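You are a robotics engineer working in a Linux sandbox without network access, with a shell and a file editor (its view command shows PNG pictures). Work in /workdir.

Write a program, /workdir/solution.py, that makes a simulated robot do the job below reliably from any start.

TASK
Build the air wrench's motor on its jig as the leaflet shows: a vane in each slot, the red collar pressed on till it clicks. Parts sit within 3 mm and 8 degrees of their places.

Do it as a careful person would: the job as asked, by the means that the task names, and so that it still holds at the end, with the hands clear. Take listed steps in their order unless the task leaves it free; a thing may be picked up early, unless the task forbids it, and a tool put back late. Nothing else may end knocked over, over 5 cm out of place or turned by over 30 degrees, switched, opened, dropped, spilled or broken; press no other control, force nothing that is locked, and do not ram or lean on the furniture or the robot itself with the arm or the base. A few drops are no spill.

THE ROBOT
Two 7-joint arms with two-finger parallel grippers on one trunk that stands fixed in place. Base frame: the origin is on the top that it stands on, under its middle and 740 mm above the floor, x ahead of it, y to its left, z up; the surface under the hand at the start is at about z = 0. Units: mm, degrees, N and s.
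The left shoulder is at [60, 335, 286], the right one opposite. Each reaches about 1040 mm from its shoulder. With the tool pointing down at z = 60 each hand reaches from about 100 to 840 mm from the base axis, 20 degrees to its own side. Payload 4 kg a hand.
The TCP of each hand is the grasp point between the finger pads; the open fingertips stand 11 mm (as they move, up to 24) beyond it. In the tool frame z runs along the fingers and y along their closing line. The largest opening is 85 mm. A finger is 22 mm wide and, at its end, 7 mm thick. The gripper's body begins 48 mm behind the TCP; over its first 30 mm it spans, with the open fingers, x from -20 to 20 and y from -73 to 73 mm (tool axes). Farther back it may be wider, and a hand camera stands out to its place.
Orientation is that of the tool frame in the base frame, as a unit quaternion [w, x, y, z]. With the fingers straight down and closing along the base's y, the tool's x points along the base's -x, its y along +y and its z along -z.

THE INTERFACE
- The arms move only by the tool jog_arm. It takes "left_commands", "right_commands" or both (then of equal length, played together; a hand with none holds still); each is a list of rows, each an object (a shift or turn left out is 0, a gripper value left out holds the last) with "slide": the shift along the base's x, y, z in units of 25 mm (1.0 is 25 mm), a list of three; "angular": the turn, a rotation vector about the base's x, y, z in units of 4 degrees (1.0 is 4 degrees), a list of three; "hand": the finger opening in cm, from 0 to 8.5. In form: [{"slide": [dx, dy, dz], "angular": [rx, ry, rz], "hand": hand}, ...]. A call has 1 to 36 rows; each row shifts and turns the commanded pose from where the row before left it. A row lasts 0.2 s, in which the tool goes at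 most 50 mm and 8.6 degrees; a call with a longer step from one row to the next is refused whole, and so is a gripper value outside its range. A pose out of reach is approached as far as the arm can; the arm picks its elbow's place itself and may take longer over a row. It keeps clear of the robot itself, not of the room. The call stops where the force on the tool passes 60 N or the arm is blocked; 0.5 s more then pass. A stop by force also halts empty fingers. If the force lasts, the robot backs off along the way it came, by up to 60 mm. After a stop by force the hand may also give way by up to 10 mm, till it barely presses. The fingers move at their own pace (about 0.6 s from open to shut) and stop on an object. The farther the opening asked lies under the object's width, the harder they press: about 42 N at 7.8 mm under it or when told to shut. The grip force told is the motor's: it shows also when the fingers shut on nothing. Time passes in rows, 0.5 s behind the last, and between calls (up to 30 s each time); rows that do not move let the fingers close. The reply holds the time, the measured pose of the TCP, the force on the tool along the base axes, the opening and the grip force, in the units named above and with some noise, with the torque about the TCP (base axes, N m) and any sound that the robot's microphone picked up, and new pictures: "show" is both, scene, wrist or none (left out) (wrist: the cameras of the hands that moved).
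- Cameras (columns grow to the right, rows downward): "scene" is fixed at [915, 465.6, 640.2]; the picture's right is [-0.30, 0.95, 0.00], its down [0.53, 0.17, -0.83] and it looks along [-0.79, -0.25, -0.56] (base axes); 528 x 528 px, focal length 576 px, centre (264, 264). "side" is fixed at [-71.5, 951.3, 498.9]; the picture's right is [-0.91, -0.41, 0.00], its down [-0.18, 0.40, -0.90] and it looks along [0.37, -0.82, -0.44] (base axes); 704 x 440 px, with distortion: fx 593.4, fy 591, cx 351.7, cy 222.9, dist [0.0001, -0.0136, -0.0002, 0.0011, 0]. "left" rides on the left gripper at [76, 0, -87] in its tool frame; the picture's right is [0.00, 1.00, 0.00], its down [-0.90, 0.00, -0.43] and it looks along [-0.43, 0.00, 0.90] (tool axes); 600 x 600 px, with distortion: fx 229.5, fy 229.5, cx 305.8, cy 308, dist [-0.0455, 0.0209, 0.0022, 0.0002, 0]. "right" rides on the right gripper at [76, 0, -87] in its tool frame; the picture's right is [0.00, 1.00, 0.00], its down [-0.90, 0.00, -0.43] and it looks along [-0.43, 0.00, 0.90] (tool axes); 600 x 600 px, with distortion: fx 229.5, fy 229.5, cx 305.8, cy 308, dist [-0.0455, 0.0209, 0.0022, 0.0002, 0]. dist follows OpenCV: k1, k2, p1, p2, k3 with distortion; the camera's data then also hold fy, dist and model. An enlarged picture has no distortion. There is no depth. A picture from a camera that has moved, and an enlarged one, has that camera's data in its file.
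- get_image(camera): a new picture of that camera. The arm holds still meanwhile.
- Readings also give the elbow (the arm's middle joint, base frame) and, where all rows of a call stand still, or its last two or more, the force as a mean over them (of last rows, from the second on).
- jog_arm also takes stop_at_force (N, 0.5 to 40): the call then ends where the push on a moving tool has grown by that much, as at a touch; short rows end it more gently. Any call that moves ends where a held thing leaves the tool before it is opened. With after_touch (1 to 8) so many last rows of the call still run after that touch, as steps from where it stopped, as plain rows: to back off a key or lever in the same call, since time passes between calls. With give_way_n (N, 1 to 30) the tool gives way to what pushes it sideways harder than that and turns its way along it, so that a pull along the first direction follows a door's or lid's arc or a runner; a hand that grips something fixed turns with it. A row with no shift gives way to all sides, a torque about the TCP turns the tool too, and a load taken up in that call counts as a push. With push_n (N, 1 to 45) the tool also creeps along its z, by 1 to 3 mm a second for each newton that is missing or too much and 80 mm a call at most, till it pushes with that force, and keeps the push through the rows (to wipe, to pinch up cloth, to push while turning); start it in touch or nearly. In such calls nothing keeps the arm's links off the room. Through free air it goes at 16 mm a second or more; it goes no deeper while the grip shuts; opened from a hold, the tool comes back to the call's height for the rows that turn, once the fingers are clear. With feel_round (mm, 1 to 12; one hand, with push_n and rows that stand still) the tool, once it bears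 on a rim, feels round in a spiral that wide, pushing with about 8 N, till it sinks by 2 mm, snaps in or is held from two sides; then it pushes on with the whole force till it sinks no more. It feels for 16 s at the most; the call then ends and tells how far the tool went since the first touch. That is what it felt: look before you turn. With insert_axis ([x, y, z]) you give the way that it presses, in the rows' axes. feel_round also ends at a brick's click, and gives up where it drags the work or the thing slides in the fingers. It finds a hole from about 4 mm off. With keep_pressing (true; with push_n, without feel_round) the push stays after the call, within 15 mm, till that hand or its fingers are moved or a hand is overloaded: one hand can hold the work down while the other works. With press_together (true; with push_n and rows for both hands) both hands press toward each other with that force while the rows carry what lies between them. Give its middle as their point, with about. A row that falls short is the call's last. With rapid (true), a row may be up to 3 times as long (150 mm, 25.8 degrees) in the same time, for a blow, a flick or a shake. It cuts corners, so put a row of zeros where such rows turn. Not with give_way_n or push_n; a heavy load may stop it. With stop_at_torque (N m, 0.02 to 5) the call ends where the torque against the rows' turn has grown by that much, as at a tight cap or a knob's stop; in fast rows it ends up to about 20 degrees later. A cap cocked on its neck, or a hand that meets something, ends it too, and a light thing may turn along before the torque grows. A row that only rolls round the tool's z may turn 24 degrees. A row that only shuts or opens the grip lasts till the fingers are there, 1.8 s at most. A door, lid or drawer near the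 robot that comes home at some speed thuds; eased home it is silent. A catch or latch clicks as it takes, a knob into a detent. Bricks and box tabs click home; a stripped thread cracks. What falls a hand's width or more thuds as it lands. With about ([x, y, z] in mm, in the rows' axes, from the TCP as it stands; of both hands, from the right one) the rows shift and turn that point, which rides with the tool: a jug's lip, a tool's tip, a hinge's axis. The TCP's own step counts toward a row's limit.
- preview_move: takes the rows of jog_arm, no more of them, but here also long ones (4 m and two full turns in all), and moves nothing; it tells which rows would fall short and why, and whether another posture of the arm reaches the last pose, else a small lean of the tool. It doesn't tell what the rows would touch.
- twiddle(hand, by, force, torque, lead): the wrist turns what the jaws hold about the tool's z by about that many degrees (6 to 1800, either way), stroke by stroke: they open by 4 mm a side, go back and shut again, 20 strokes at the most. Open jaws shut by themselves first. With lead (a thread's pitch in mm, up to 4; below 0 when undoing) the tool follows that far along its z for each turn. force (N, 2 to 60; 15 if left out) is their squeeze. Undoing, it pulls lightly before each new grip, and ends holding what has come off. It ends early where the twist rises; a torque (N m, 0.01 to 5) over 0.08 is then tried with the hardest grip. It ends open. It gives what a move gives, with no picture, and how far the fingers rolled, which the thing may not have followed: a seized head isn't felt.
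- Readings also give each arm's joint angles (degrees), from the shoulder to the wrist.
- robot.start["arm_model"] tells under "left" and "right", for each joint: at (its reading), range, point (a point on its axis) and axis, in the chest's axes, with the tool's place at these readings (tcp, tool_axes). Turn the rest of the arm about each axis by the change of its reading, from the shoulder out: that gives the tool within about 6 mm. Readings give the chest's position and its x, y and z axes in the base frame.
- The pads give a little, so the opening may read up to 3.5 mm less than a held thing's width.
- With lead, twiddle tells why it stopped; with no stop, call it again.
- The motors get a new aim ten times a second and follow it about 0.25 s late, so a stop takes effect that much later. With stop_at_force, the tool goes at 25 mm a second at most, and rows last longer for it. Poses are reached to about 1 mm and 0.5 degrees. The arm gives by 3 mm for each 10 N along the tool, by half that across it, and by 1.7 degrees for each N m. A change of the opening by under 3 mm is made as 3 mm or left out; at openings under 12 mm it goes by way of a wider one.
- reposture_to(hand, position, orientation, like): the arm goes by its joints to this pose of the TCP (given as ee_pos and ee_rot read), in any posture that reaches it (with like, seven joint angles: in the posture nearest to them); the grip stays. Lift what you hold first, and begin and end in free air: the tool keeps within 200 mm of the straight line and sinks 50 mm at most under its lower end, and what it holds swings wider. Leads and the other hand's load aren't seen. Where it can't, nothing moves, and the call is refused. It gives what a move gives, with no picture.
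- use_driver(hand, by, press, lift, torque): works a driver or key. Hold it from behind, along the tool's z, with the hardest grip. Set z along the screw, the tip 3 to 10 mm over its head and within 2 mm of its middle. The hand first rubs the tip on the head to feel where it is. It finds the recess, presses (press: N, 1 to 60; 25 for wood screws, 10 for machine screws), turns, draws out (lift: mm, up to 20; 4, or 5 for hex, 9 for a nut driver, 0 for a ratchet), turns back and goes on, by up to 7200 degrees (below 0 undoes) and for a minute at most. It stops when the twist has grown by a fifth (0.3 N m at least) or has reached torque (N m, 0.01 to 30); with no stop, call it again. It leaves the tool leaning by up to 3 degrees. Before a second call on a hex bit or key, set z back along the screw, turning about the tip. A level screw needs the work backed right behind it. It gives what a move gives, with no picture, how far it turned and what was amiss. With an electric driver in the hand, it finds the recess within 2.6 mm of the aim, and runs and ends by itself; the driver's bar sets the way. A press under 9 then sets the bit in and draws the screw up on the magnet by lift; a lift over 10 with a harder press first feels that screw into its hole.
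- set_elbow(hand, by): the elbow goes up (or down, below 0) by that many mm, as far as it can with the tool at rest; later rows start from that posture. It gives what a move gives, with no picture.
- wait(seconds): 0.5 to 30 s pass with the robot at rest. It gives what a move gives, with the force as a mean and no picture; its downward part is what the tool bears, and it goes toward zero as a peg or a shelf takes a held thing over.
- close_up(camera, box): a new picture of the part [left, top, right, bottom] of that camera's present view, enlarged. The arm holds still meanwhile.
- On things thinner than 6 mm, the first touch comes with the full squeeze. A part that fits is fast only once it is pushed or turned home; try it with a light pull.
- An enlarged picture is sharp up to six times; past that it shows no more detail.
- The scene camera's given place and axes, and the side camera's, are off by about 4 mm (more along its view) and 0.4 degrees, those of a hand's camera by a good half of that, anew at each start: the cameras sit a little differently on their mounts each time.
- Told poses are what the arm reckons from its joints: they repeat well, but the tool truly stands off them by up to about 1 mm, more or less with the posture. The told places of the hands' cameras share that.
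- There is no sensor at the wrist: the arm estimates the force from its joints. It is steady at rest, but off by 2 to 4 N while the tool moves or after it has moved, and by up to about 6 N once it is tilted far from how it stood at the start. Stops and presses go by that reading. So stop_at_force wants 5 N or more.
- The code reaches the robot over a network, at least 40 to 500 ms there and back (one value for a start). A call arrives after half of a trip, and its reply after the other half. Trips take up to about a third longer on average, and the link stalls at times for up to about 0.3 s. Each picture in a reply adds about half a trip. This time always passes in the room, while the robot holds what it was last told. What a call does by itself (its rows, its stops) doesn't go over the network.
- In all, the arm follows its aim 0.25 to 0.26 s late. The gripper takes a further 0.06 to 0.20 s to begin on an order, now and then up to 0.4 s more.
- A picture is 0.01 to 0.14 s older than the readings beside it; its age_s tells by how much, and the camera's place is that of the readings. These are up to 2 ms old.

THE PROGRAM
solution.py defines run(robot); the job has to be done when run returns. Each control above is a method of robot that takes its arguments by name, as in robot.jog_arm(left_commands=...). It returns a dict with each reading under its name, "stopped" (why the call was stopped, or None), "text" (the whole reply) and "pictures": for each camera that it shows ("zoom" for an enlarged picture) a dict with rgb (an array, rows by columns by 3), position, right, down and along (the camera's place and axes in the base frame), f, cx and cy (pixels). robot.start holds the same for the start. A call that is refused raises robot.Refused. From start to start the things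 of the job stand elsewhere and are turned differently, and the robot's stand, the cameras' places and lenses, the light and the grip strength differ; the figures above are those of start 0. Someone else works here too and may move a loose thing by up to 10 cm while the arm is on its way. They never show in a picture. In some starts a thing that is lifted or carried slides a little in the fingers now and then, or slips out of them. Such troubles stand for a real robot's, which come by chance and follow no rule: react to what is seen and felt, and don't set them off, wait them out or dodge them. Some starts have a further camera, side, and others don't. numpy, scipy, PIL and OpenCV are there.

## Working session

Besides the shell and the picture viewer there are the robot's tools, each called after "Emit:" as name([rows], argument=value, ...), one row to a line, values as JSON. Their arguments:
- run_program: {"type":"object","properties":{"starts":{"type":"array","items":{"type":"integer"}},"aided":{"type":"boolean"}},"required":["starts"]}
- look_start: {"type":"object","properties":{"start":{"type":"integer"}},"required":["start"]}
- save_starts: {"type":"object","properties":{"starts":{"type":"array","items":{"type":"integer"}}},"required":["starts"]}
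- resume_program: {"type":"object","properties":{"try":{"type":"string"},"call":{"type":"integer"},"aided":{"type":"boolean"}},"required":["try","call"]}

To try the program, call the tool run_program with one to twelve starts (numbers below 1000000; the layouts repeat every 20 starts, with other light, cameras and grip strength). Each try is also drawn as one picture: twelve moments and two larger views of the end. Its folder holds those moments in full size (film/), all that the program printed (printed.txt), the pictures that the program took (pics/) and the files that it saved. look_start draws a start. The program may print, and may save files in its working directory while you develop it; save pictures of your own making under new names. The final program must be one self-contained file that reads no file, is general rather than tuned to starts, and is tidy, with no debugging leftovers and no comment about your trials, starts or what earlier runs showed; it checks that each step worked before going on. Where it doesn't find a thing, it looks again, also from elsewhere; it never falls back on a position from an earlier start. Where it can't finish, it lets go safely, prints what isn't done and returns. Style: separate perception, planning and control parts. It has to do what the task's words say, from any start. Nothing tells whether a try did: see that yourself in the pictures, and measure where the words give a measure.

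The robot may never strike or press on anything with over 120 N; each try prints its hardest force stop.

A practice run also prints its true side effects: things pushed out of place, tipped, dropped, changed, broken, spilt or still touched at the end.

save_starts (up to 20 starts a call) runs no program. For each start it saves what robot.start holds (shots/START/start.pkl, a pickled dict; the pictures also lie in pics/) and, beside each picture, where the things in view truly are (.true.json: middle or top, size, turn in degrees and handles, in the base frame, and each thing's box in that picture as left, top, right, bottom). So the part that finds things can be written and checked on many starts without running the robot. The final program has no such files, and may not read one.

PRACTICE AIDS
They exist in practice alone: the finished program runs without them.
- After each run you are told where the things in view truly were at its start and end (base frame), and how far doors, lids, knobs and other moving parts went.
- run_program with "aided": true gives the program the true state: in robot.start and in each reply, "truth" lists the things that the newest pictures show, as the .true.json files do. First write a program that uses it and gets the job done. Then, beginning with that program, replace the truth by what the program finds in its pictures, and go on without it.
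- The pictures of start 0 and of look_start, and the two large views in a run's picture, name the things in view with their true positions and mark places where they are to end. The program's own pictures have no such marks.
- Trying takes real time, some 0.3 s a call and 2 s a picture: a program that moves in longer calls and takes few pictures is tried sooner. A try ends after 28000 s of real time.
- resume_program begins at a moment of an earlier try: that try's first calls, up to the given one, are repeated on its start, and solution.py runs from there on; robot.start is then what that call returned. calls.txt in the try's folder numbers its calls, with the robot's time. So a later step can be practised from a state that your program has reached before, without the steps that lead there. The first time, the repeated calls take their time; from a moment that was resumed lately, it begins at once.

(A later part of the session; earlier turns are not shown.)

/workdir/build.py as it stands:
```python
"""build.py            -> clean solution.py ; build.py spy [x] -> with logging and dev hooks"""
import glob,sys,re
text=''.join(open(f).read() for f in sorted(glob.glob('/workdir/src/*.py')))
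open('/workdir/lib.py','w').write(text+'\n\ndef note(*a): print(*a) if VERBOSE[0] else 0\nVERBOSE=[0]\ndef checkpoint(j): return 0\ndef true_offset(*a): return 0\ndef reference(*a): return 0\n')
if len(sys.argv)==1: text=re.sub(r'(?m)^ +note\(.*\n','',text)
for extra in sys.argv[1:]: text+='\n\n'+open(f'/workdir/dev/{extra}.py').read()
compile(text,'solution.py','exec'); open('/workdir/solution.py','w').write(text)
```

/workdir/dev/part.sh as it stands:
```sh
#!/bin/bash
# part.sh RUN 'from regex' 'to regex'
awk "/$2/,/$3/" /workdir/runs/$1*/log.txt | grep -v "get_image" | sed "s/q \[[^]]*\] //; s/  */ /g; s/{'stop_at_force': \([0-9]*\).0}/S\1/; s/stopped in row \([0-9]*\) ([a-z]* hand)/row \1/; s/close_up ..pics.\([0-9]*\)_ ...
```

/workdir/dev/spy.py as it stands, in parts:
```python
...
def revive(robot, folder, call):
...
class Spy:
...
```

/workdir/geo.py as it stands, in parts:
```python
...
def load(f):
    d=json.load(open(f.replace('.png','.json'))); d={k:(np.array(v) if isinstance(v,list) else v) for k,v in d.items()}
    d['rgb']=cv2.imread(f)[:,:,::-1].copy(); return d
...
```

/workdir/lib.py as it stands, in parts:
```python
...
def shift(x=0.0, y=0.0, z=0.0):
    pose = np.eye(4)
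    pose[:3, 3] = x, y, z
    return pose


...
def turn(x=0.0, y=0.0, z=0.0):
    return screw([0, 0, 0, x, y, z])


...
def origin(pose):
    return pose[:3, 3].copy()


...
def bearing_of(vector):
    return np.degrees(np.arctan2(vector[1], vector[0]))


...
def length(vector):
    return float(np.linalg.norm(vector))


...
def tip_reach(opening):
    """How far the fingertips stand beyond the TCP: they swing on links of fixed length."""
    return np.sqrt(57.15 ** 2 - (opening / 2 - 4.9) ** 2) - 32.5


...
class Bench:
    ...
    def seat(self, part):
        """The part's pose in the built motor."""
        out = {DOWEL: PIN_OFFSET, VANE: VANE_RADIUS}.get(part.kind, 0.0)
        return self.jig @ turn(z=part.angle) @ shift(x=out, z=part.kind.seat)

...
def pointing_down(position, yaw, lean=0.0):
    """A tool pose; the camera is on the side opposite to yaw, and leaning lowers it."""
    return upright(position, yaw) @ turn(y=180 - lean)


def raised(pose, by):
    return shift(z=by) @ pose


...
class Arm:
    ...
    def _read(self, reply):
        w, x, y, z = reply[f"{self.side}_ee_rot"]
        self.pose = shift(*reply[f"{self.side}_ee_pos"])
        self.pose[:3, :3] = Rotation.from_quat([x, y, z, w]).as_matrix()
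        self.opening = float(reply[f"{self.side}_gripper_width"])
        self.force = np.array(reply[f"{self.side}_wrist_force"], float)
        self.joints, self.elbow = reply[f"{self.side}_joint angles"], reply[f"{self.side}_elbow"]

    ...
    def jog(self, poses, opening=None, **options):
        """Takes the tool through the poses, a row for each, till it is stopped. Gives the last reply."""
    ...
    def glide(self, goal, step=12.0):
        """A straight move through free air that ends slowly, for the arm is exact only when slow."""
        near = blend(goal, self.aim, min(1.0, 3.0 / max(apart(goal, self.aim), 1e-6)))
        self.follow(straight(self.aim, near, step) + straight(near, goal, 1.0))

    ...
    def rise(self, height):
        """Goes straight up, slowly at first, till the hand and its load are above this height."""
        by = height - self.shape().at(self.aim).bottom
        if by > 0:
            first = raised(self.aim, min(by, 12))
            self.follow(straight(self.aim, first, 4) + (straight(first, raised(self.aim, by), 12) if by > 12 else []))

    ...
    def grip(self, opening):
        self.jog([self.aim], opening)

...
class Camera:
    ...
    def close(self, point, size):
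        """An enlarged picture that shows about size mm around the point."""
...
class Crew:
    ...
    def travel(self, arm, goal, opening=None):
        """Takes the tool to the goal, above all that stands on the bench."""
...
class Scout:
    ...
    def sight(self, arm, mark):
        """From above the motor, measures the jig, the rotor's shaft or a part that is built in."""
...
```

```bash
cd /workdir && cat > dev/vane_stats.py <<'E'
import re,glob,sys,numpy as np
num=lambda s:[float(x) for x in re.findall(r'-?\d+\.?\d*',s)]
rows=[]
for f in sorted(glob.glob(f'/workdir/runs/{sys.argv[1]}*/log.txt')):
    ang=None; head=45 if int(f.split('start')[1].split('/')[0])%20==12 else 0
    for l in open(f):
        if l.startswith('== '): ang=float(l.split()[2]) if l.startswith('== vane') else None; low=None
        if ang is None: continue
        if l.startswith('plan'): side=l.split()[1][0]
        if l.startswith('hold'): h=num(l)
        if l.startswith('  #') and ' F [' in l: F=num(l.split(' F ')[1])[:3]
        u=np.array([np.cos(np.radians(ang+head)),np.sin(np.radians(ang+head))]); w=np.array([-u[1],u[0]])
        if l.startswith('lowered'): x=num(l); low=(np.subtract(x[:2],x[3:5])@u,np.subtract(x[:2],x[3:5])@w,x[2]-45,np.array(F[:2])@u,np.array(F[:2])@w,F[2])
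        if l.startswith('seat') and low and num(l)[-1]>.6 and abs(ang)>60: rows.append((num(l)[0],f.split('/')[-2],ang,side,low,h[0],h[6],h[7])); low=None
for r in sorted(rows)[::-1][:int(sys.argv[2])]: print('out %.1f'%r[0],r[1][:3]+r[1][9:],int(r[2]),r[3],'err r%.1f t%.1f drop %.1f F r%.1f t%.1f z%.1f'%r[4],'hold x%.0f lean %.1f swing %.1f'%r[5:])
print(len(rows),np.round(sorted(r[0] for r in rows),1))
E
python3 dev/vane_stats.py '03[4-7]' 36
```

```text
out 3.6 03716 -90 l err r-0.1 t0.2 drop 5.6 F r-0.5 t-1.0 z2.7 hold x-8 lean 0.8 swing -0.4
out 3.2 03716 90 l err r0.9 t0.1 drop 6.5 F r0.1 t-0.2 z4.1 hold x-8 lean -2.8 swing -0.5
out 3.0 03718 90 r err r0.4 t-0.6 drop 5.8 F r0.8 t2.6 z1.0 hold x-8 lean 0.8 swing -0.4
out 2.0 0341 90 l err r0.8 t0.1 drop 6.3 F r0.7 t1.0 z2.4 hold x-9 lean 0.0 swing -1.7
out 2.0 0353 -150 l err r1.0 t0.4 drop 9.0 F r0.7 t1.9 z-0.2 hold x-7 lean -0.3 swing 0.5
out 1.6 0356 150 l err r0.0 t0.3 drop 9.1 F r-0.8 t-1.6 z1.0 hold x7 lean 0.7 swing -0.8
out 1.3 03717 150 l err r0.1 t0.3 drop 8.0 F r1.1 t0.7 z1.5 hold x8 lean -0.6 swing -0.2
out 1.3 0357 90 r err r0.1 t-0.1 drop 6.1 F r1.0 t2.1 z0.6 hold x-8 lean -0.6 swing -0.6
out 1.2 0355 -90 l err r0.1 t0.4 drop 5.9 F r0.9 t0.2 z0.4 hold x-8 lean 0.2 swing -0.3
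out 1.2 0356 -150 l err r0.3 t0.0 drop 8.5 F r-0.1 t1.2 z1.8 hold x-8 lean 0.9 swing -0.3
out 1.2 0359 -90 l err r0.5 t0.0 drop 5.8 F r1.6 t0.1 z4.2 hold x-8 lean 0.3 swing -0.3
out 1.1 0341 -90 l err r0.1 t0.6 drop 6.0 F r0.4 t-0.6 z1.8 hold x-9 lean -0.1 swing -2.1
out 1.1 0353 -90 l err r-0.1 t0.4 drop 8.7 F r-0.1 t-0.5 z-0.3 hold x-9 lean -1.0 swing -0.3
out 0.9 03717 90 l err r-0.3 t-0.6 drop 6.9 F r-0.6 t-0.7 z1.8 hold x7 lean -0.4 swing -0.6
out 0.9 03610 90 r err r0.4 t-0.4 drop 5.8 F r-1.7 t-0.4 z0.1 hold x-8 lean 1.5 swing -0.2
out 0.9 03613 -90 r err r0.7 t-0.1 drop 8.7 F r0.7 t-1.0 z-0.6 hold x-8 lean -0.6 swing -0.5
out 0.8 0355 -150 l err r-0.1 t0.6 drop 8.4 F r-0.4 t1.6 z0.5 hold x-8 lean 1.2 swing -0.4
out 0.8 03717 -150 l err r0.0 t-0.5 drop 7.8 F r1.1 t0.1 z0.2 hold x-8 lean -0.5 swing -0.5
out 0.7 03610 150 r err r0.1 t0.4 drop 6.4 F r-2.3 t-0.2 z0.2 hold x-8 lean 0.9 swing -0.3
out 0.6 03610 -150 r err r-0.5 t0.3 drop 6.1 F r-0.9 t0.6 z0.7 hold x-8 lean 0.8 swing -0.5
out 0.6 0356 -90 l err r0.3 t0.1 drop 5.8 F r0.3 t2.1 z1.3 hold x-9 lean 0.3 swing -0.5
out 0.6 03610 -90 r err r-0.1 t0.5 drop 5.8 F r1.2 t1.0 z-0.5 hold x-8 lean -0.0 swing 0.4
out 0.5 03716 -150 r err r0.2 t-0.4 drop 5.6 F r0.3 t-1.2 z0.9 hold x-8 lean 0.0 swing -0.1
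out 0.5 03718 -150 r err r-0.1 t-0.3 drop 6.2 F r2.5 t-1.6 z0.2 hold x-9 lean -0.6 swing -0.3
out 0.5 0356 90 l err r-0.0 t0.5 drop 6.3 F r-0.9 t-1.7 z1.6 hold x8 lean -0.3 swing -0.3
out 0.4 0357 -90 r err r-0.0 t-0.4 drop 6.0 F r-0.7 t-1.8 z0.5 hold x-8 lean -0.0 swing 0.3
out 0.4 0359 90 l err r-0.4 t-0.4 drop 6.5 F r0.1 t0.0 z2.4 hold x8 lean -0.1 swing -0.8
out 0.3 03717 -90 l err r0.1 t0.1 drop 8.3 F r0.5 t-0.0 z0.6 hold x-9 lean -0.5 swing -0.4
out 0.2 03712 90 r err r-0.6 t0.6 drop 6.6 F r0.4 t0.9 z0.0 hold x-8 lean -0.5 swing 0.0
out 0.2 03712 -90 r err r-0.0 t-0.0 drop 6.7 F r0.4 t-1.6 z0.2 hold x-8 lean -0.5 swing -0.1
out 0.1 0359 150 l err r-0.4 t-0.2 drop 6.4 F r-0.0 t2.1 z4.0 hold x7 lean -0.8 swing -0.5
out 0.0 03613 150 r err r0.0 t-0.5 drop 8.2 F r0.2 t0.4 z-0.6 hold x-8 lean 0.5 swing -0.6
out -0.1 0357 150 r err r0.1 t0.4 drop 8.4 F r3.1 t0.9 z-0.2 hold x-8 lean -0.8 swing -0.3
out -0.1 0353 90 l err r-0.2 t0.1 drop 8.5 F r-1.3 t0.4 z0.3 hold x8 lean -0.4 swing -0.6
out -0.1 03718 -90 r err r-0.5 t0.8 drop 6.0 F r-0.4 t-2.1 z1.7 hold x-8 lean 1.2 swing -0.5
out -0.1 03613 90 r err r-0.3 t-0.1 drop 8.1 F r0.3 t-0.3 z-0.7 hold x-8 lean -0.8 swing -0.4
44 [-1.  -0.8 -0.8 -0.6 -0.5 -0.3 -0.2 -0.2 -0.1 -0.1 -0.1 -0.1  0.   0.
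  0.2  0.2  0.3  0.4  0.4  0.5  0.5  0.5  0.6  0.6  0.6  0.7  0.8  0.8
  0.9  0.9  0.9  1.1  1.1  1.2  1.2  1.2  1.3  1.3  1.6  2.   2.   3.
  3.2  3.6]
```

```bash
cd /workdir && ls start0 start0/pics shots/0/pics; python3 -c "
import json
d=json.load(open('shots/0/pics/000_scene.true.json')); print({k:(v if k!='things' else v[:1]) for k,v in d.items()})"; python3 - <<'E'
import cv2
im=cv2.imread('/workdir/runs/037_start16/film.png'); print(im.shape)
E
```

```text
shots/0/pics:
000_left.json
000_left.png
000_left.true.json
000_right.json
000_right.png
000_right.true.json
000_scene.json
000_scene.png
000_scene.true.json
000_side.json
000_side.png
000_side.true.json

start0:
pics

start0/pics:
000_left.json
000_left.png
000_right.json
000_right.png
000_scene.json
000_scene.png
000_side.json
000_side.png
{'time_s': 0.0, 'things': [{'name': 'long dowel', 'centre': [365.0, 410.0, 54.0], 'size': [5.0, 5.0, 92.0], 'yaw': -90.0, 'tilt': 0, 'foot_top_z': [8.0, 100.0], 'box': [350, 369, 358, 412]}]}
(1000, 1280, 3)
```

View /workdir/runs/037_start16/film.png

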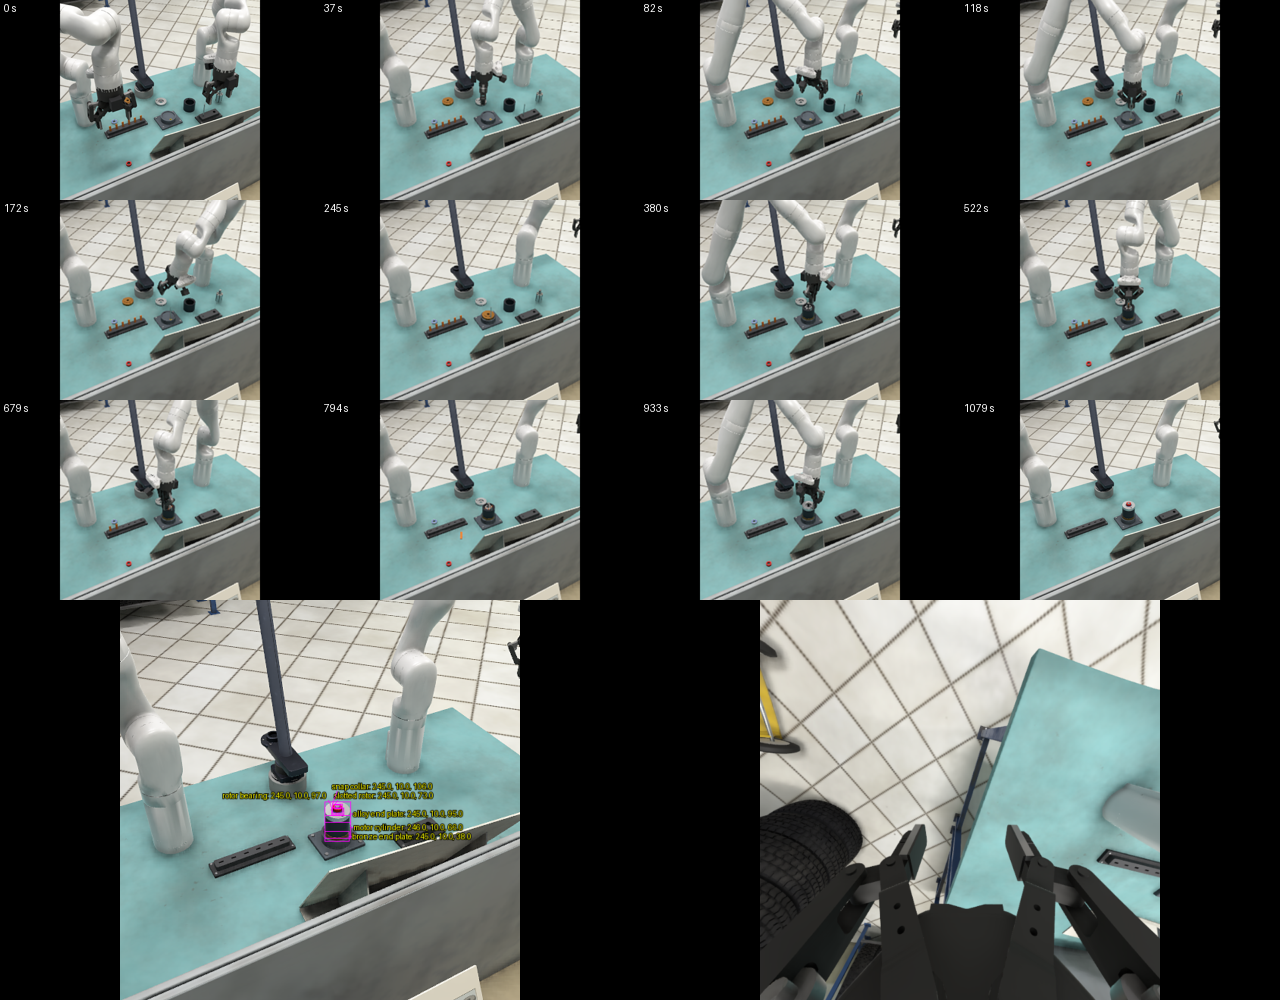

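```bash
cd /workdir && W=150 dev/part.sh 037_start16 '@385' '@409' | tail -16; W=150 dev/part.sh 037_start16 '@359' '@385' | tail -10
```

```text
hold [-8.27 -0.7 62.96] moved [-0.3 -0.7 0.11] [ 0.81 -0.42 0. ] fit 1.0 true ([-0.1, 0.4, 0.3], 0) tilt 0.9
 #399 pic 447
mark rotor [ 0.17 -0.8 0. ] 0.15 fit 0.97
 #400 t664.8 l n5 [246.5, -9.9, 184.7] F [-2.7, 1.7, 1.7] g 26.8 w 2.8 
 #401 t666.8 l n6 S7 [246.0, -10.0, 177.2] F [-0.3, 0.3, 2.7] g 26.7 w 2.8 
 #402 t669.5 l n10 S7 [246.3, -10.0, 152.8] F [-0.8, 0.3, 3.8] g 26.0 w 2.8 
 #403 t671.3 l n5 S7 [246.1, -9.7, 146.4] F [-0.2, -0.8, 2.2] g 27.0 w 2.8 
 #404 t673.3 l n6 S7 [246.3, -10.2, 138.7] F [0.6, 0.1, 1.8] g 26.5 w 2.8 
 #405 t675.1 l n5 S7 [246.4, -10.3, 132.5] F [0.2, -0.4, 3.2] g 27.0 w 2.8 
 #406 t677.6 l n8 S7 [246.3, -10.0, 113.6] F [-1.0, 0.5, 2.7] g 26.9 w 2.8 
lowered [246.35 -2.17 50.58] [246.16 -2.26 51.8 ]
 #407 t679.3 l n1 1.2 [246.4, -10.1, 113.7] F [-1.1, 0.5, 2.7] g 0.1 w 12.0 
 #408 t681.3 l n6 [245.9, -9.6, 152.3] F [-1.1, -1.1, 0.8] g 0.1 w 12.0 
 #409 pic 458
seat [3.56 0.46 0. ] [ 0. 0. -5.58] fit 1.0 colours 1.0
== vane 150 @409 cpu 32 dow(23,1,60 y1 t1) bro(-1,-0,38 y1 t0) rot(-1,-1,73 y-180 t0) cyl(0,-0,66 y1 t0) van(10,5,67 y-60 t0) van(9,-6,67 y-122 t0) va
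 #378 t633.5 l n6 S7 [247.2, 30.0, 140.1] F [0.2, -2.2, 2.1] g 26.4 w 2.8 
 #379 t635.3 l n5 S7 [247.1, 29.9, 133.6] F [0.1, -0.4, 2.0] g 26.8 w 2.8 
 #380 t637.7 l n8 S7 [247.2, 30.3, 115.2] F [0.2, 0.1, 4.1] g 25.9 w 2.8 
lowered [246.1 22.75 51.5 ] [246.16 21.8 51.8 ]
 #381 t638.9 l n1 1.2 [247.2, 30.3, 115.2] F [0.2, 0.1, 4.1] g 0.0 w 12.0 
 #382 t640.9 l n6 [247.0, 29.9, 153.3] F [1.5, -0.4, 0.6] g 0.0 w 12.0 
 #384 t643.9 l n9 [226.8, 3.7, 154.2] F [0.1, -1.2, 1.9] g 0.0 w 12.0 
 #385 pic 433
seat [ 3.22 -0.95 0. ] [0. 0. 0.29] fit 1.0 colours 1.0
== vane -90 @385 cpu 31 dow(23,1,60 y1 t1) bro(-1,-0,38 y1 t0) rot(-1,-1,73 y-180 t0) cyl(0,-0,66 y1 t0) van(10,5,67 y-60 t0) van(9,-6,67 y-122 t0) va
```

```bash
cd /workdir && cat > dev/x.py <<'E'
def run(robot):
    spy = Spy(robot); first = robot.start
    job = revive(spy, "037_start16", 385)
    arm = job.crew.arms["left"]; arm._read(first); arm.aim = arm.pose
    part = arm.load; seat = job.bench.seat(part)
    def look(tag):
        v = arm.camera.close(origin(seat) + [0, 0, 45], 40)
        print(tag, [(t["name"][-5:], t["centre"], t["yaw"], t["tilt"], t["size"]) for t in spy.last_truth if length((t["centre"] - origin(seat))[:2]) < 5 or "slotted" in t["name"]])
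    look("held")
    arm.load = None
    arm.grip(12); look("open")
    spy.wait(seconds=3); look("wait")
    arm.rise(128); look("risen")
E
python3 build.py spy x
```

```text
(no output)
```

Emit:
resume_program(try="037_start16", call=406, aided=true)

```text
start 16: the program crashed; ended at 678 s after 0 calls; force stops 0; side effects: vm vane3 is still touched; picture: runs/038_start16/film.png
truly, at the start (base frame, mm): long dowel middle [315.0, 160.0, 54.0], turned -90.0 degrees; bronze end plate middle [29.0, -106.0, 8.0], turned -81.0 degrees; slotted rotor middle [244.0, 307.0, 40.0], turned 84.0 degrees; motor cylinder middle [217.0, 146.0, 24.0], turned 70.0 degrees; fibre vane middle [200.0, -110.0, 30.0], turned -90.0 degrees; fibre vane middle [200.0, -140.0, 30.0], turned -90.0 degrees; fibre vane middle [200.0, -170.0, 30.0], turned -90.0 degrees; fibre vane middle [200.0, -200.0, 30.0], turned -90.0 degrees; fibre vane middle [200.0, -230.0, 30.0], turned -90.0 degrees; fibre vane middle [200.0, -260.0, 30.0], turned -90.0 degrees; alloy end plate middle [111.0, 43.0, 6.0], turned 133.0 degrees; rotor bearing middle [135.0, -220.0, 4.0], turned 144.0 degrees; snap collar middle [391.0, -255.0, 5.0], turned 24.0 degrees; leaflet middle [500.0, 42.0, 133.0], turned -96.0 degrees; tool oil tin middle [607.0, -550.0, 55.0], turned -76.0 degrees
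truly, at the end (base frame, mm): long dowel middle [269.0, 11.0, 60.0], turned -89.0 degrees; bronze end plate middle [245.0, 10.0, 38.0], turned -89.0 degrees; slotted rotor middle [245.0, 9.0, 73.0], turned 90.0 degrees; motor cylinder middle [246.0, 10.0, 66.0], turned -89.0 degrees; fibre vane middle [256.0, 15.0, 67.0], turned -150.0 degrees; fibre vane middle [255.0, 4.0, 67.0], turned 148.0 degrees; fibre vane middle [246.0, 25.0, 67.0], turned 88.0 degrees; fibre vane middle [246.0, -2.0, 72.0], turned -90.0 degrees; fibre vane middle [200.0, -230.0, 30.0], turned -90.0 degrees; fibre vane middle [200.0, -260.0, 30.0], turned -90.0 degrees; alloy end plate middle [111.0, 43.0, 6.0], turned 133.0 degrees; rotor bearing middle [135.0, -220.0, 4.0], turned 144.0 degrees; snap collar middle [391.0, -255.0, 5.0], turned 24.0 degrees; leaflet middle [500.0, 42.0, 133.0], turned -96.0 degrees
Traceback (most recent call last):
  File "solution.py", line 2524, in run
    part = arm.load; seat = job.bench.seat(part)
                            ~~~~~~~~~~~~~~^^^^^^
  File "solution.py", line 1098, in seat
    out = {DOWEL: PIN_OFFSET, VANE: VANE_RADIUS}.get(part.kind, 0.0)
                                                     ^^^^^^^^^
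AttributeError: 'NoneType' object has no attribute 'kind'
```

```bash
cd /workdir && sed -i 's/part = arm.load; /part = job.bench.parts[7]; /' dev/x.py && python3 build.py spy x
```

```text
(no output)
```

Emit:
resume_program(try="037_start16", call=406, aided=true)

```text
start 16: the program ran to its end; ended at 686 s after 7 calls; force stops 0; side effects: none; picture: runs/039_start16/film.png
truly, at the start (base frame, mm): long dowel middle [315.0, 160.0, 54.0], turned -90.0 degrees; bronze end plate middle [29.0, -106.0, 8.0], turned -81.0 degrees; slotted rotor middle [244.0, 307.0, 40.0], turned 84.0 degrees; motor cylinder middle [217.0, 146.0, 24.0], turned 70.0 degrees; fibre vane middle [200.0, -110.0, 30.0], turned -90.0 degrees; fibre vane middle [200.0, -140.0, 30.0], turned -90.0 degrees; fibre vane middle [200.0, -170.0, 30.0], turned -90.0 degrees; fibre vane middle [200.0, -200.0, 30.0], turned -90.0 degrees; fibre vane middle [200.0, -230.0, 30.0], turned -90.0 degrees; fibre vane middle [200.0, -260.0, 30.0], turned -90.0 degrees; alloy end plate middle [111.0, 43.0, 6.0], turned 133.0 degrees; rotor bearing middle [135.0, -220.0, 4.0], turned 144.0 degrees; snap collar middle [391.0, -255.0, 5.0], turned 24.0 degrees; leaflet middle [500.0, 42.0, 133.0], turned -96.0 degrees; tool oil tin middle [607.0, -550.0, 55.0], turned -76.0 degrees
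truly, at the end (base frame, mm): long dowel middle [269.0, 11.0, 60.0], turned -89.0 degrees; bronze end plate middle [245.0, 10.0, 38.0], turned -89.0 degrees; slotted rotor middle [245.0, 9.0, 73.0], turned 90.0 degrees; motor cylinder middle [246.0, 10.0, 66.0], turned -89.0 degrees; fibre vane middle [256.0, 15.0, 67.0], turned -150.0 degrees; fibre vane middle [255.0, 4.0, 67.0], turned 148.0 degrees; fibre vane middle [246.0, -2.0, 67.0], turned -90.0 degrees; fibre vane middle [200.0, -230.0, 30.0], turned -90.0 degrees; fibre vane middle [200.0, -260.0, 30.0], turned -90.0 degrees; alloy end plate middle [111.0, 43.0, 6.0], turned 133.0 degrees; rotor bearing middle [135.0, -220.0, 4.0], turned 144.0 degrees; snap collar middle [391.0, -255.0, 5.0], turned 24.0 degrees; leaflet middle [500.0, 42.0, 133.0], turned -96.0 degrees
held [('rotor', [245.0, 9.0, 73.0], 90.0, 0, [33.0, 33.0, 80.0]), (' vane', [246.0, -2.0, 72.0], -90.0, 0, [10.0, 3.0, 43.0])]
open [('rotor', [245.0, 9.0, 73.0], 90.0, 0, [33.0, 33.0, 80.0]), (' vane', [246.0, -2.0, 67.0], -90.0, 0, [10.0, 3.0, 43.0])]
wait [('rotor', [245.0, 9.0, 73.0], 90.0, 0, [33.0, 33.0, 80.0]), (' vane', [246.0, -2.0, 67.0], -90.0, 0, [10.0, 3.0, 43.0])]
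risen [('rotor', [245.0, 9.0, 73.0], 90.0, 0, [33.0, 33.0, 80.0]), (' vane', [246.0, -2.0, 67.0], -90.0, 0, [10.0, 3.0, 43.0])]
```

```bash
cd /workdir && cat > dev/x.py <<'E'
def run(robot):
    spy = Spy(robot)
    job = revive(spy, "037_start16", 525)
    arm = job.crew.arms[job.crew.busy]; jig = job.bench.jig
    def look(tag):
        arm.camera.close(origin(jig) + [0, 0, 89], 80)
        T = spy.last_truth; rotor = next(t for t in T if "slotted" in t["name"])
        vs = [np.subtract(t["centre"], rotor["centre"])[:2] for t in T if "vane" in t["name"]]
        print(tag, "F", arm.force, "rotor", rotor["centre"], rotor["yaw"], rotor["tilt"], sorted((round(bearing_of(v)), round(length(v), 1)) for v in vs))
    az = bearing_of(origin(jig) - arm.reach.shoulder)
    tool = pointing_down([*origin(jig)[:2], 107.5 + tip_reach(12)], az + 180)
    job.crew.travel(arm, raised(tool, 20), 22)
    tool[:2, 3] = job.scout.sight(arm, "shaft")[:2, 3]
    look("start")
    arm.glide(tool); arm.grip(0)
    at = 0
    for to in (25, 50, 0, -25, -50, 0, 60, 120, 60, 0, -60, -120, 0):
        goal = shift(*origin(tool)) @ turn(z=to) @ shift(*-origin(tool)) @ tool
        n = int(abs(to - at) / 3)
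        r = arm.jog([shift(*origin(tool)) @ turn(z=a) @ shift(*-origin(tool)) @ tool for a in np.linspace(at, to, n + 1)[1:]])
        at = to; look(f"{to} Tz {r[arm.side + '_ft_torque'][2]}")
    arm.grip(22); arm.rise(128); look("end")
E
python3 build.py spy x
```

```text
(no output)
```

Emit:
resume_program(try="037_start16", call=525, aided=true)

```text
start 16: the program ran to its end; ended at 950 s after 37 calls; force stops 0; side effects: none; picture: runs/040_start16/film.png
truly, at the start (base frame, mm): long dowel middle [315.0, 160.0, 54.0], turned -90.0 degrees; bronze end plate middle [29.0, -106.0, 8.0], turned -81.0 degrees; slotted rotor middle [244.0, 307.0, 40.0], turned 84.0 degrees; motor cylinder middle [217.0, 146.0, 24.0], turned 70.0 degrees; fibre vane middle [200.0, -110.0, 30.0], turned -90.0 degrees; fibre vane middle [200.0, -140.0, 30.0], turned -90.0 degrees; fibre vane middle [200.0, -170.0, 30.0], turned -90.0 degrees; fibre vane middle [200.0, -200.0, 30.0], turned -90.0 degrees; fibre vane middle [200.0, -230.0, 30.0], turned -90.0 degrees; fibre vane middle [200.0, -260.0, 30.0], turned -90.0 degrees; alloy end plate middle [111.0, 43.0, 6.0], turned 133.0 degrees; rotor bearing middle [135.0, -220.0, 4.0], turned 144.0 degrees; snap collar middle [391.0, -255.0, 5.0], turned 24.0 degrees; leaflet middle [500.0, 42.0, 133.0], turned -96.0 degrees; tool oil tin middle [607.0, -550.0, 55.0], turned -76.0 degrees
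truly, at the end (base frame, mm): long dowel middle [268.0, 11.0, 60.0], turned -89.0 degrees; bronze end plate middle [245.0, 10.0, 38.0], turned -88.0 degrees; slotted rotor middle [246.0, 10.0, 73.0], turned 58.0 degrees; motor cylinder middle [245.0, 10.0, 66.0], turned -86.0 degrees; fibre vane middle [257.0, 9.0, 67.0], turned 173.0 degrees; fibre vane middle [252.0, -2.0, 67.0], turned 112.0 degrees; fibre vane middle [241.0, 27.0, 67.0], turned 8.0 degrees; fibre vane middle [226.0, 4.0, 67.0], turned 142.0 degrees; fibre vane middle [173.0, -3.0, 2.0], turned -23.0 degrees; fibre vane middle [200.0, -260.0, 30.0], turned -90.0 degrees; alloy end plate middle [111.0, 43.0, 6.0], turned 133.0 degrees; rotor bearing middle [135.0, -220.0, 4.0], turned 144.0 degrees; snap collar middle [391.0, -255.0, 5.0], turned 24.0 degrees; leaflet middle [500.0, 42.0, 133.0], turned -96.0 degrees
start F [-0.8 -0.9 -0.5] rotor [245.0, 9.0, 73.0] 90.0 0 [(-171, 73.0), (-99, 272.7), (-90, 14.0), (-27, 11.2), (29, 12.5), (86, 16.0)]
25 Tz 0.0 F [-0.2  1.3  0. ] rotor [246.0, 10.0, 73.0] 115.0 0 [(-170, 74.1), (-100, 273.9), (-69, 13.9), (-5, 11.0), (55, 12.2), (115, 16.6)]
50 Tz -0.1 F [-0.6  0.6  1. ] rotor [245.0, 10.0, 73.0] 139.0 0 [(-170, 73.2), (-99, 273.7), (-42, 13.5), (15, 11.4), (76, 12.4), (135, 17.0)]
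0 Tz 0.01 F [-1.   0.1  1.3] rotor [246.0, 10.0, 73.0] 89.0 0 [(-170, 74.1), (-100, 273.9), (-90, 14.0), (-31, 11.7), (29, 12.5), (90, 15.0)]
-25 Tz -0.07 F [-1.5 -0.2  1.4] rotor [245.0, 10.0, 73.0] 64.0 0 [(-170, 73.2), (-115, 14.3), (-99, 273.7), (-55, 12.2), (4, 13.0), (65, 14.3)]
-50 Tz -0.23 F [-0.2 -0.5  0.6] rotor [246.0, 10.0, 73.0] 40.0 0 [(-170, 74.1), (-140, 15.6), (-100, 273.9), (-81, 12.2), (-20, 11.7), (39, 12.8)]
0 Tz -0.09 F [0.8 0.8 0.3] rotor [246.0, 10.0, 73.0] 89.0 0 [(-170, 74.1), (-100, 273.9), (-94, 15.0), (-35, 12.2), (29, 12.5), (90, 14.0)]
60 Tz -0.12 F [-1. -1. -1.] rotor [245.0, 10.0, 73.0] 149.0 0 [(-170, 73.2), (-99, 273.7), (-32, 13.0), (27, 13.4), (86, 15.0), (142, 17.8)]
120 Tz -0.12 F [-0.3  0.  -0.2] rotor [246.0, 10.0, 73.0] -151.0 0 [(-170, 74.1), (-100, 273.9), (29, 12.5), (90, 15.0), (144, 18.6), (169, 20.4)]
60 Tz -0.2 F [-1.6  0.9  1.3] rotor [246.0, 10.0, 73.0] 149.0 0 [(-170, 74.1), (-100, 273.9), (-35, 12.2), (29, 12.5), (90, 15.0), (169, 20.4)]
0 Tz -0.08 F [-0.5  0.3  0. ] rotor [246.0, 10.0, 73.0] 89.0 0 [(-170, 74.1), (-100, 273.9), (-90, 14.0), (-35, 12.2), (29, 12.5), (169, 20.4)]
-60 Tz 0.06 F [ 0.5  0.2 -1.6] rotor [246.0, 10.0, 73.0] 29.0 0 [(-170, 74.1), (-150, 16.1), (-100, 273.9), (-90, 14.0), (-35, 12.2)]
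-120 Tz -0.09 F [-0.7  0.8  0.2] rotor [245.0, 10.0, 73.0] -31.0 0 [(-170, 73.2), (-150, 16.1), (-99, 273.7), (-90, 14.0), (155, 18.8)]
0 Tz -0.09 F [-1.3  0.3 -0.5] rotor [246.0, 10.0, 73.0] 58.0 0 [(-170, 74.1), (-163, 20.9), (-100, 273.9), (-63, 13.4), (-5, 11.0), (106, 17.7)]
end F [-1.3 -0.7 -0.6] rotor [246.0, 10.0, 73.0] 58.0 0 [(-170, 74.1), (-163, 20.9), (-100, 273.9), (-63, 13.4), (-5, 11.0), (106, 17.7)]
```

```bash
cd /workdir && wc -l src/* && cat build.py res.sh slips.sh dev/b.sh dev/part.sh dev/ed.py
```

```text
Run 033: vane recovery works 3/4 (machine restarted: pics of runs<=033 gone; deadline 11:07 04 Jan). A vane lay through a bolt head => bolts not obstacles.
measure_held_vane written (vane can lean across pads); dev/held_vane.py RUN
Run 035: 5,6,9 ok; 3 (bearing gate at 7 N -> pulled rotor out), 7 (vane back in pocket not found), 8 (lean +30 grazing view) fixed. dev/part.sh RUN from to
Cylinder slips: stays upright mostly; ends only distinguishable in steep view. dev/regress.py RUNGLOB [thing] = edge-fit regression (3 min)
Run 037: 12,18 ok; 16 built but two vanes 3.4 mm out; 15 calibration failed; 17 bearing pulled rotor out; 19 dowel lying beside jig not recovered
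   152 src/10_head.py
   109 src/11_shapes.py
   113 src/20_view.py
   125 src/21_patterns.py
   336 src/22_edges.py
    45 src/23_finding.py
   161 src/24_fallen.py
   105 src/30_room.py
   459 src/31_plans.py
   269 src/40_arm.py
   230 src/41_scout.py
   297 src/42_job.py
  2401 total
"""build.py            -> clean solution.py ; build.py spy [x] -> with logging and dev hooks"""
import glob,sys,re
text=''.join(open(f).read() for f in sorted(glob.glob('/workdir/src/*.py')))
open('/workdir/lib.py','w').write(text+'\n\ndef note(*a): print(*a) if VERBOSE[0] else 0\nVERBOSE=[0]\ndef checkpoint(j): return 0\ndef true_offset(*a): return 0\ndef reference(*a): return 0\n')
if len(sys.argv)==1: text=re.sub(r'(?m)^ +note\(.*\n','',text)
for extra in sys.argv[1:]: text+='\n\n'+open(f'/workdir/dev/{extra}.py').read()
compile(text,'solution.py','exec'); open('/workdir/solution.py','w').write(text)
#!/bin/bash
# res.sh RUN CALL [parts]
cd /workdir; sed -e "s/folder, call = .*/folder, call = '$1', $2/" -e "s/STOP_AFTER/${3:-99}/g" dev/resume.py > dev/r_.py; python3 build.py spy r_
#!/bin/bash
# slips.sh RUN CALL nparts 'plan'   (one injected slip per part, practice only)
cd /workdir; sed -e "s/folder, call = .*/folder, call = '$1', $2; _SLIP['plan'] = $4/" -e "s/STOP_AFTER/${3:-99}/g" dev/resume.py > dev/r_.py; python3 build.py spy slip r_
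#!/bin/bash
# b.sh RUN [from]: shortest log
/workdir/dev/brief.sh "$@" | grep -v '^mark\|^ref\|^ #' | sed 's/ cpu \([0-9]*\).*/ cpu \1/' | cut -c1-${W:-170}
#!/bin/bash
# part.sh RUN 'from regex' 'to regex'
awk "/$2/,/$3/" /workdir/runs/$1*/log.txt | grep -v "get_image" | sed "s/q \[[^]]*\] //; s/  */ /g; s/{'stop_at_force': \([0-9]*\).0}/S\1/; s/stopped in row \([0-9]*\) ([a-z]* hand)/row \1/; s/close_up ..pics.\([0-9]*\)_zoom.png../pic \1/" | cut -c1-${W:-220}
def sub(f,a,b,n=1):
    f='/workdir/'+f; s=open(f).read(); assert a in s,(f,a); open(f,'w').write(s.replace(a,b,n))
def between(f,start,end,new):
    f='/workdir/'+f; s=open(f).read(); a=s.index(start); b=s.index(end,a) if end else len(s); open(f,'w').write(s[:a]+new+s[b:])
```

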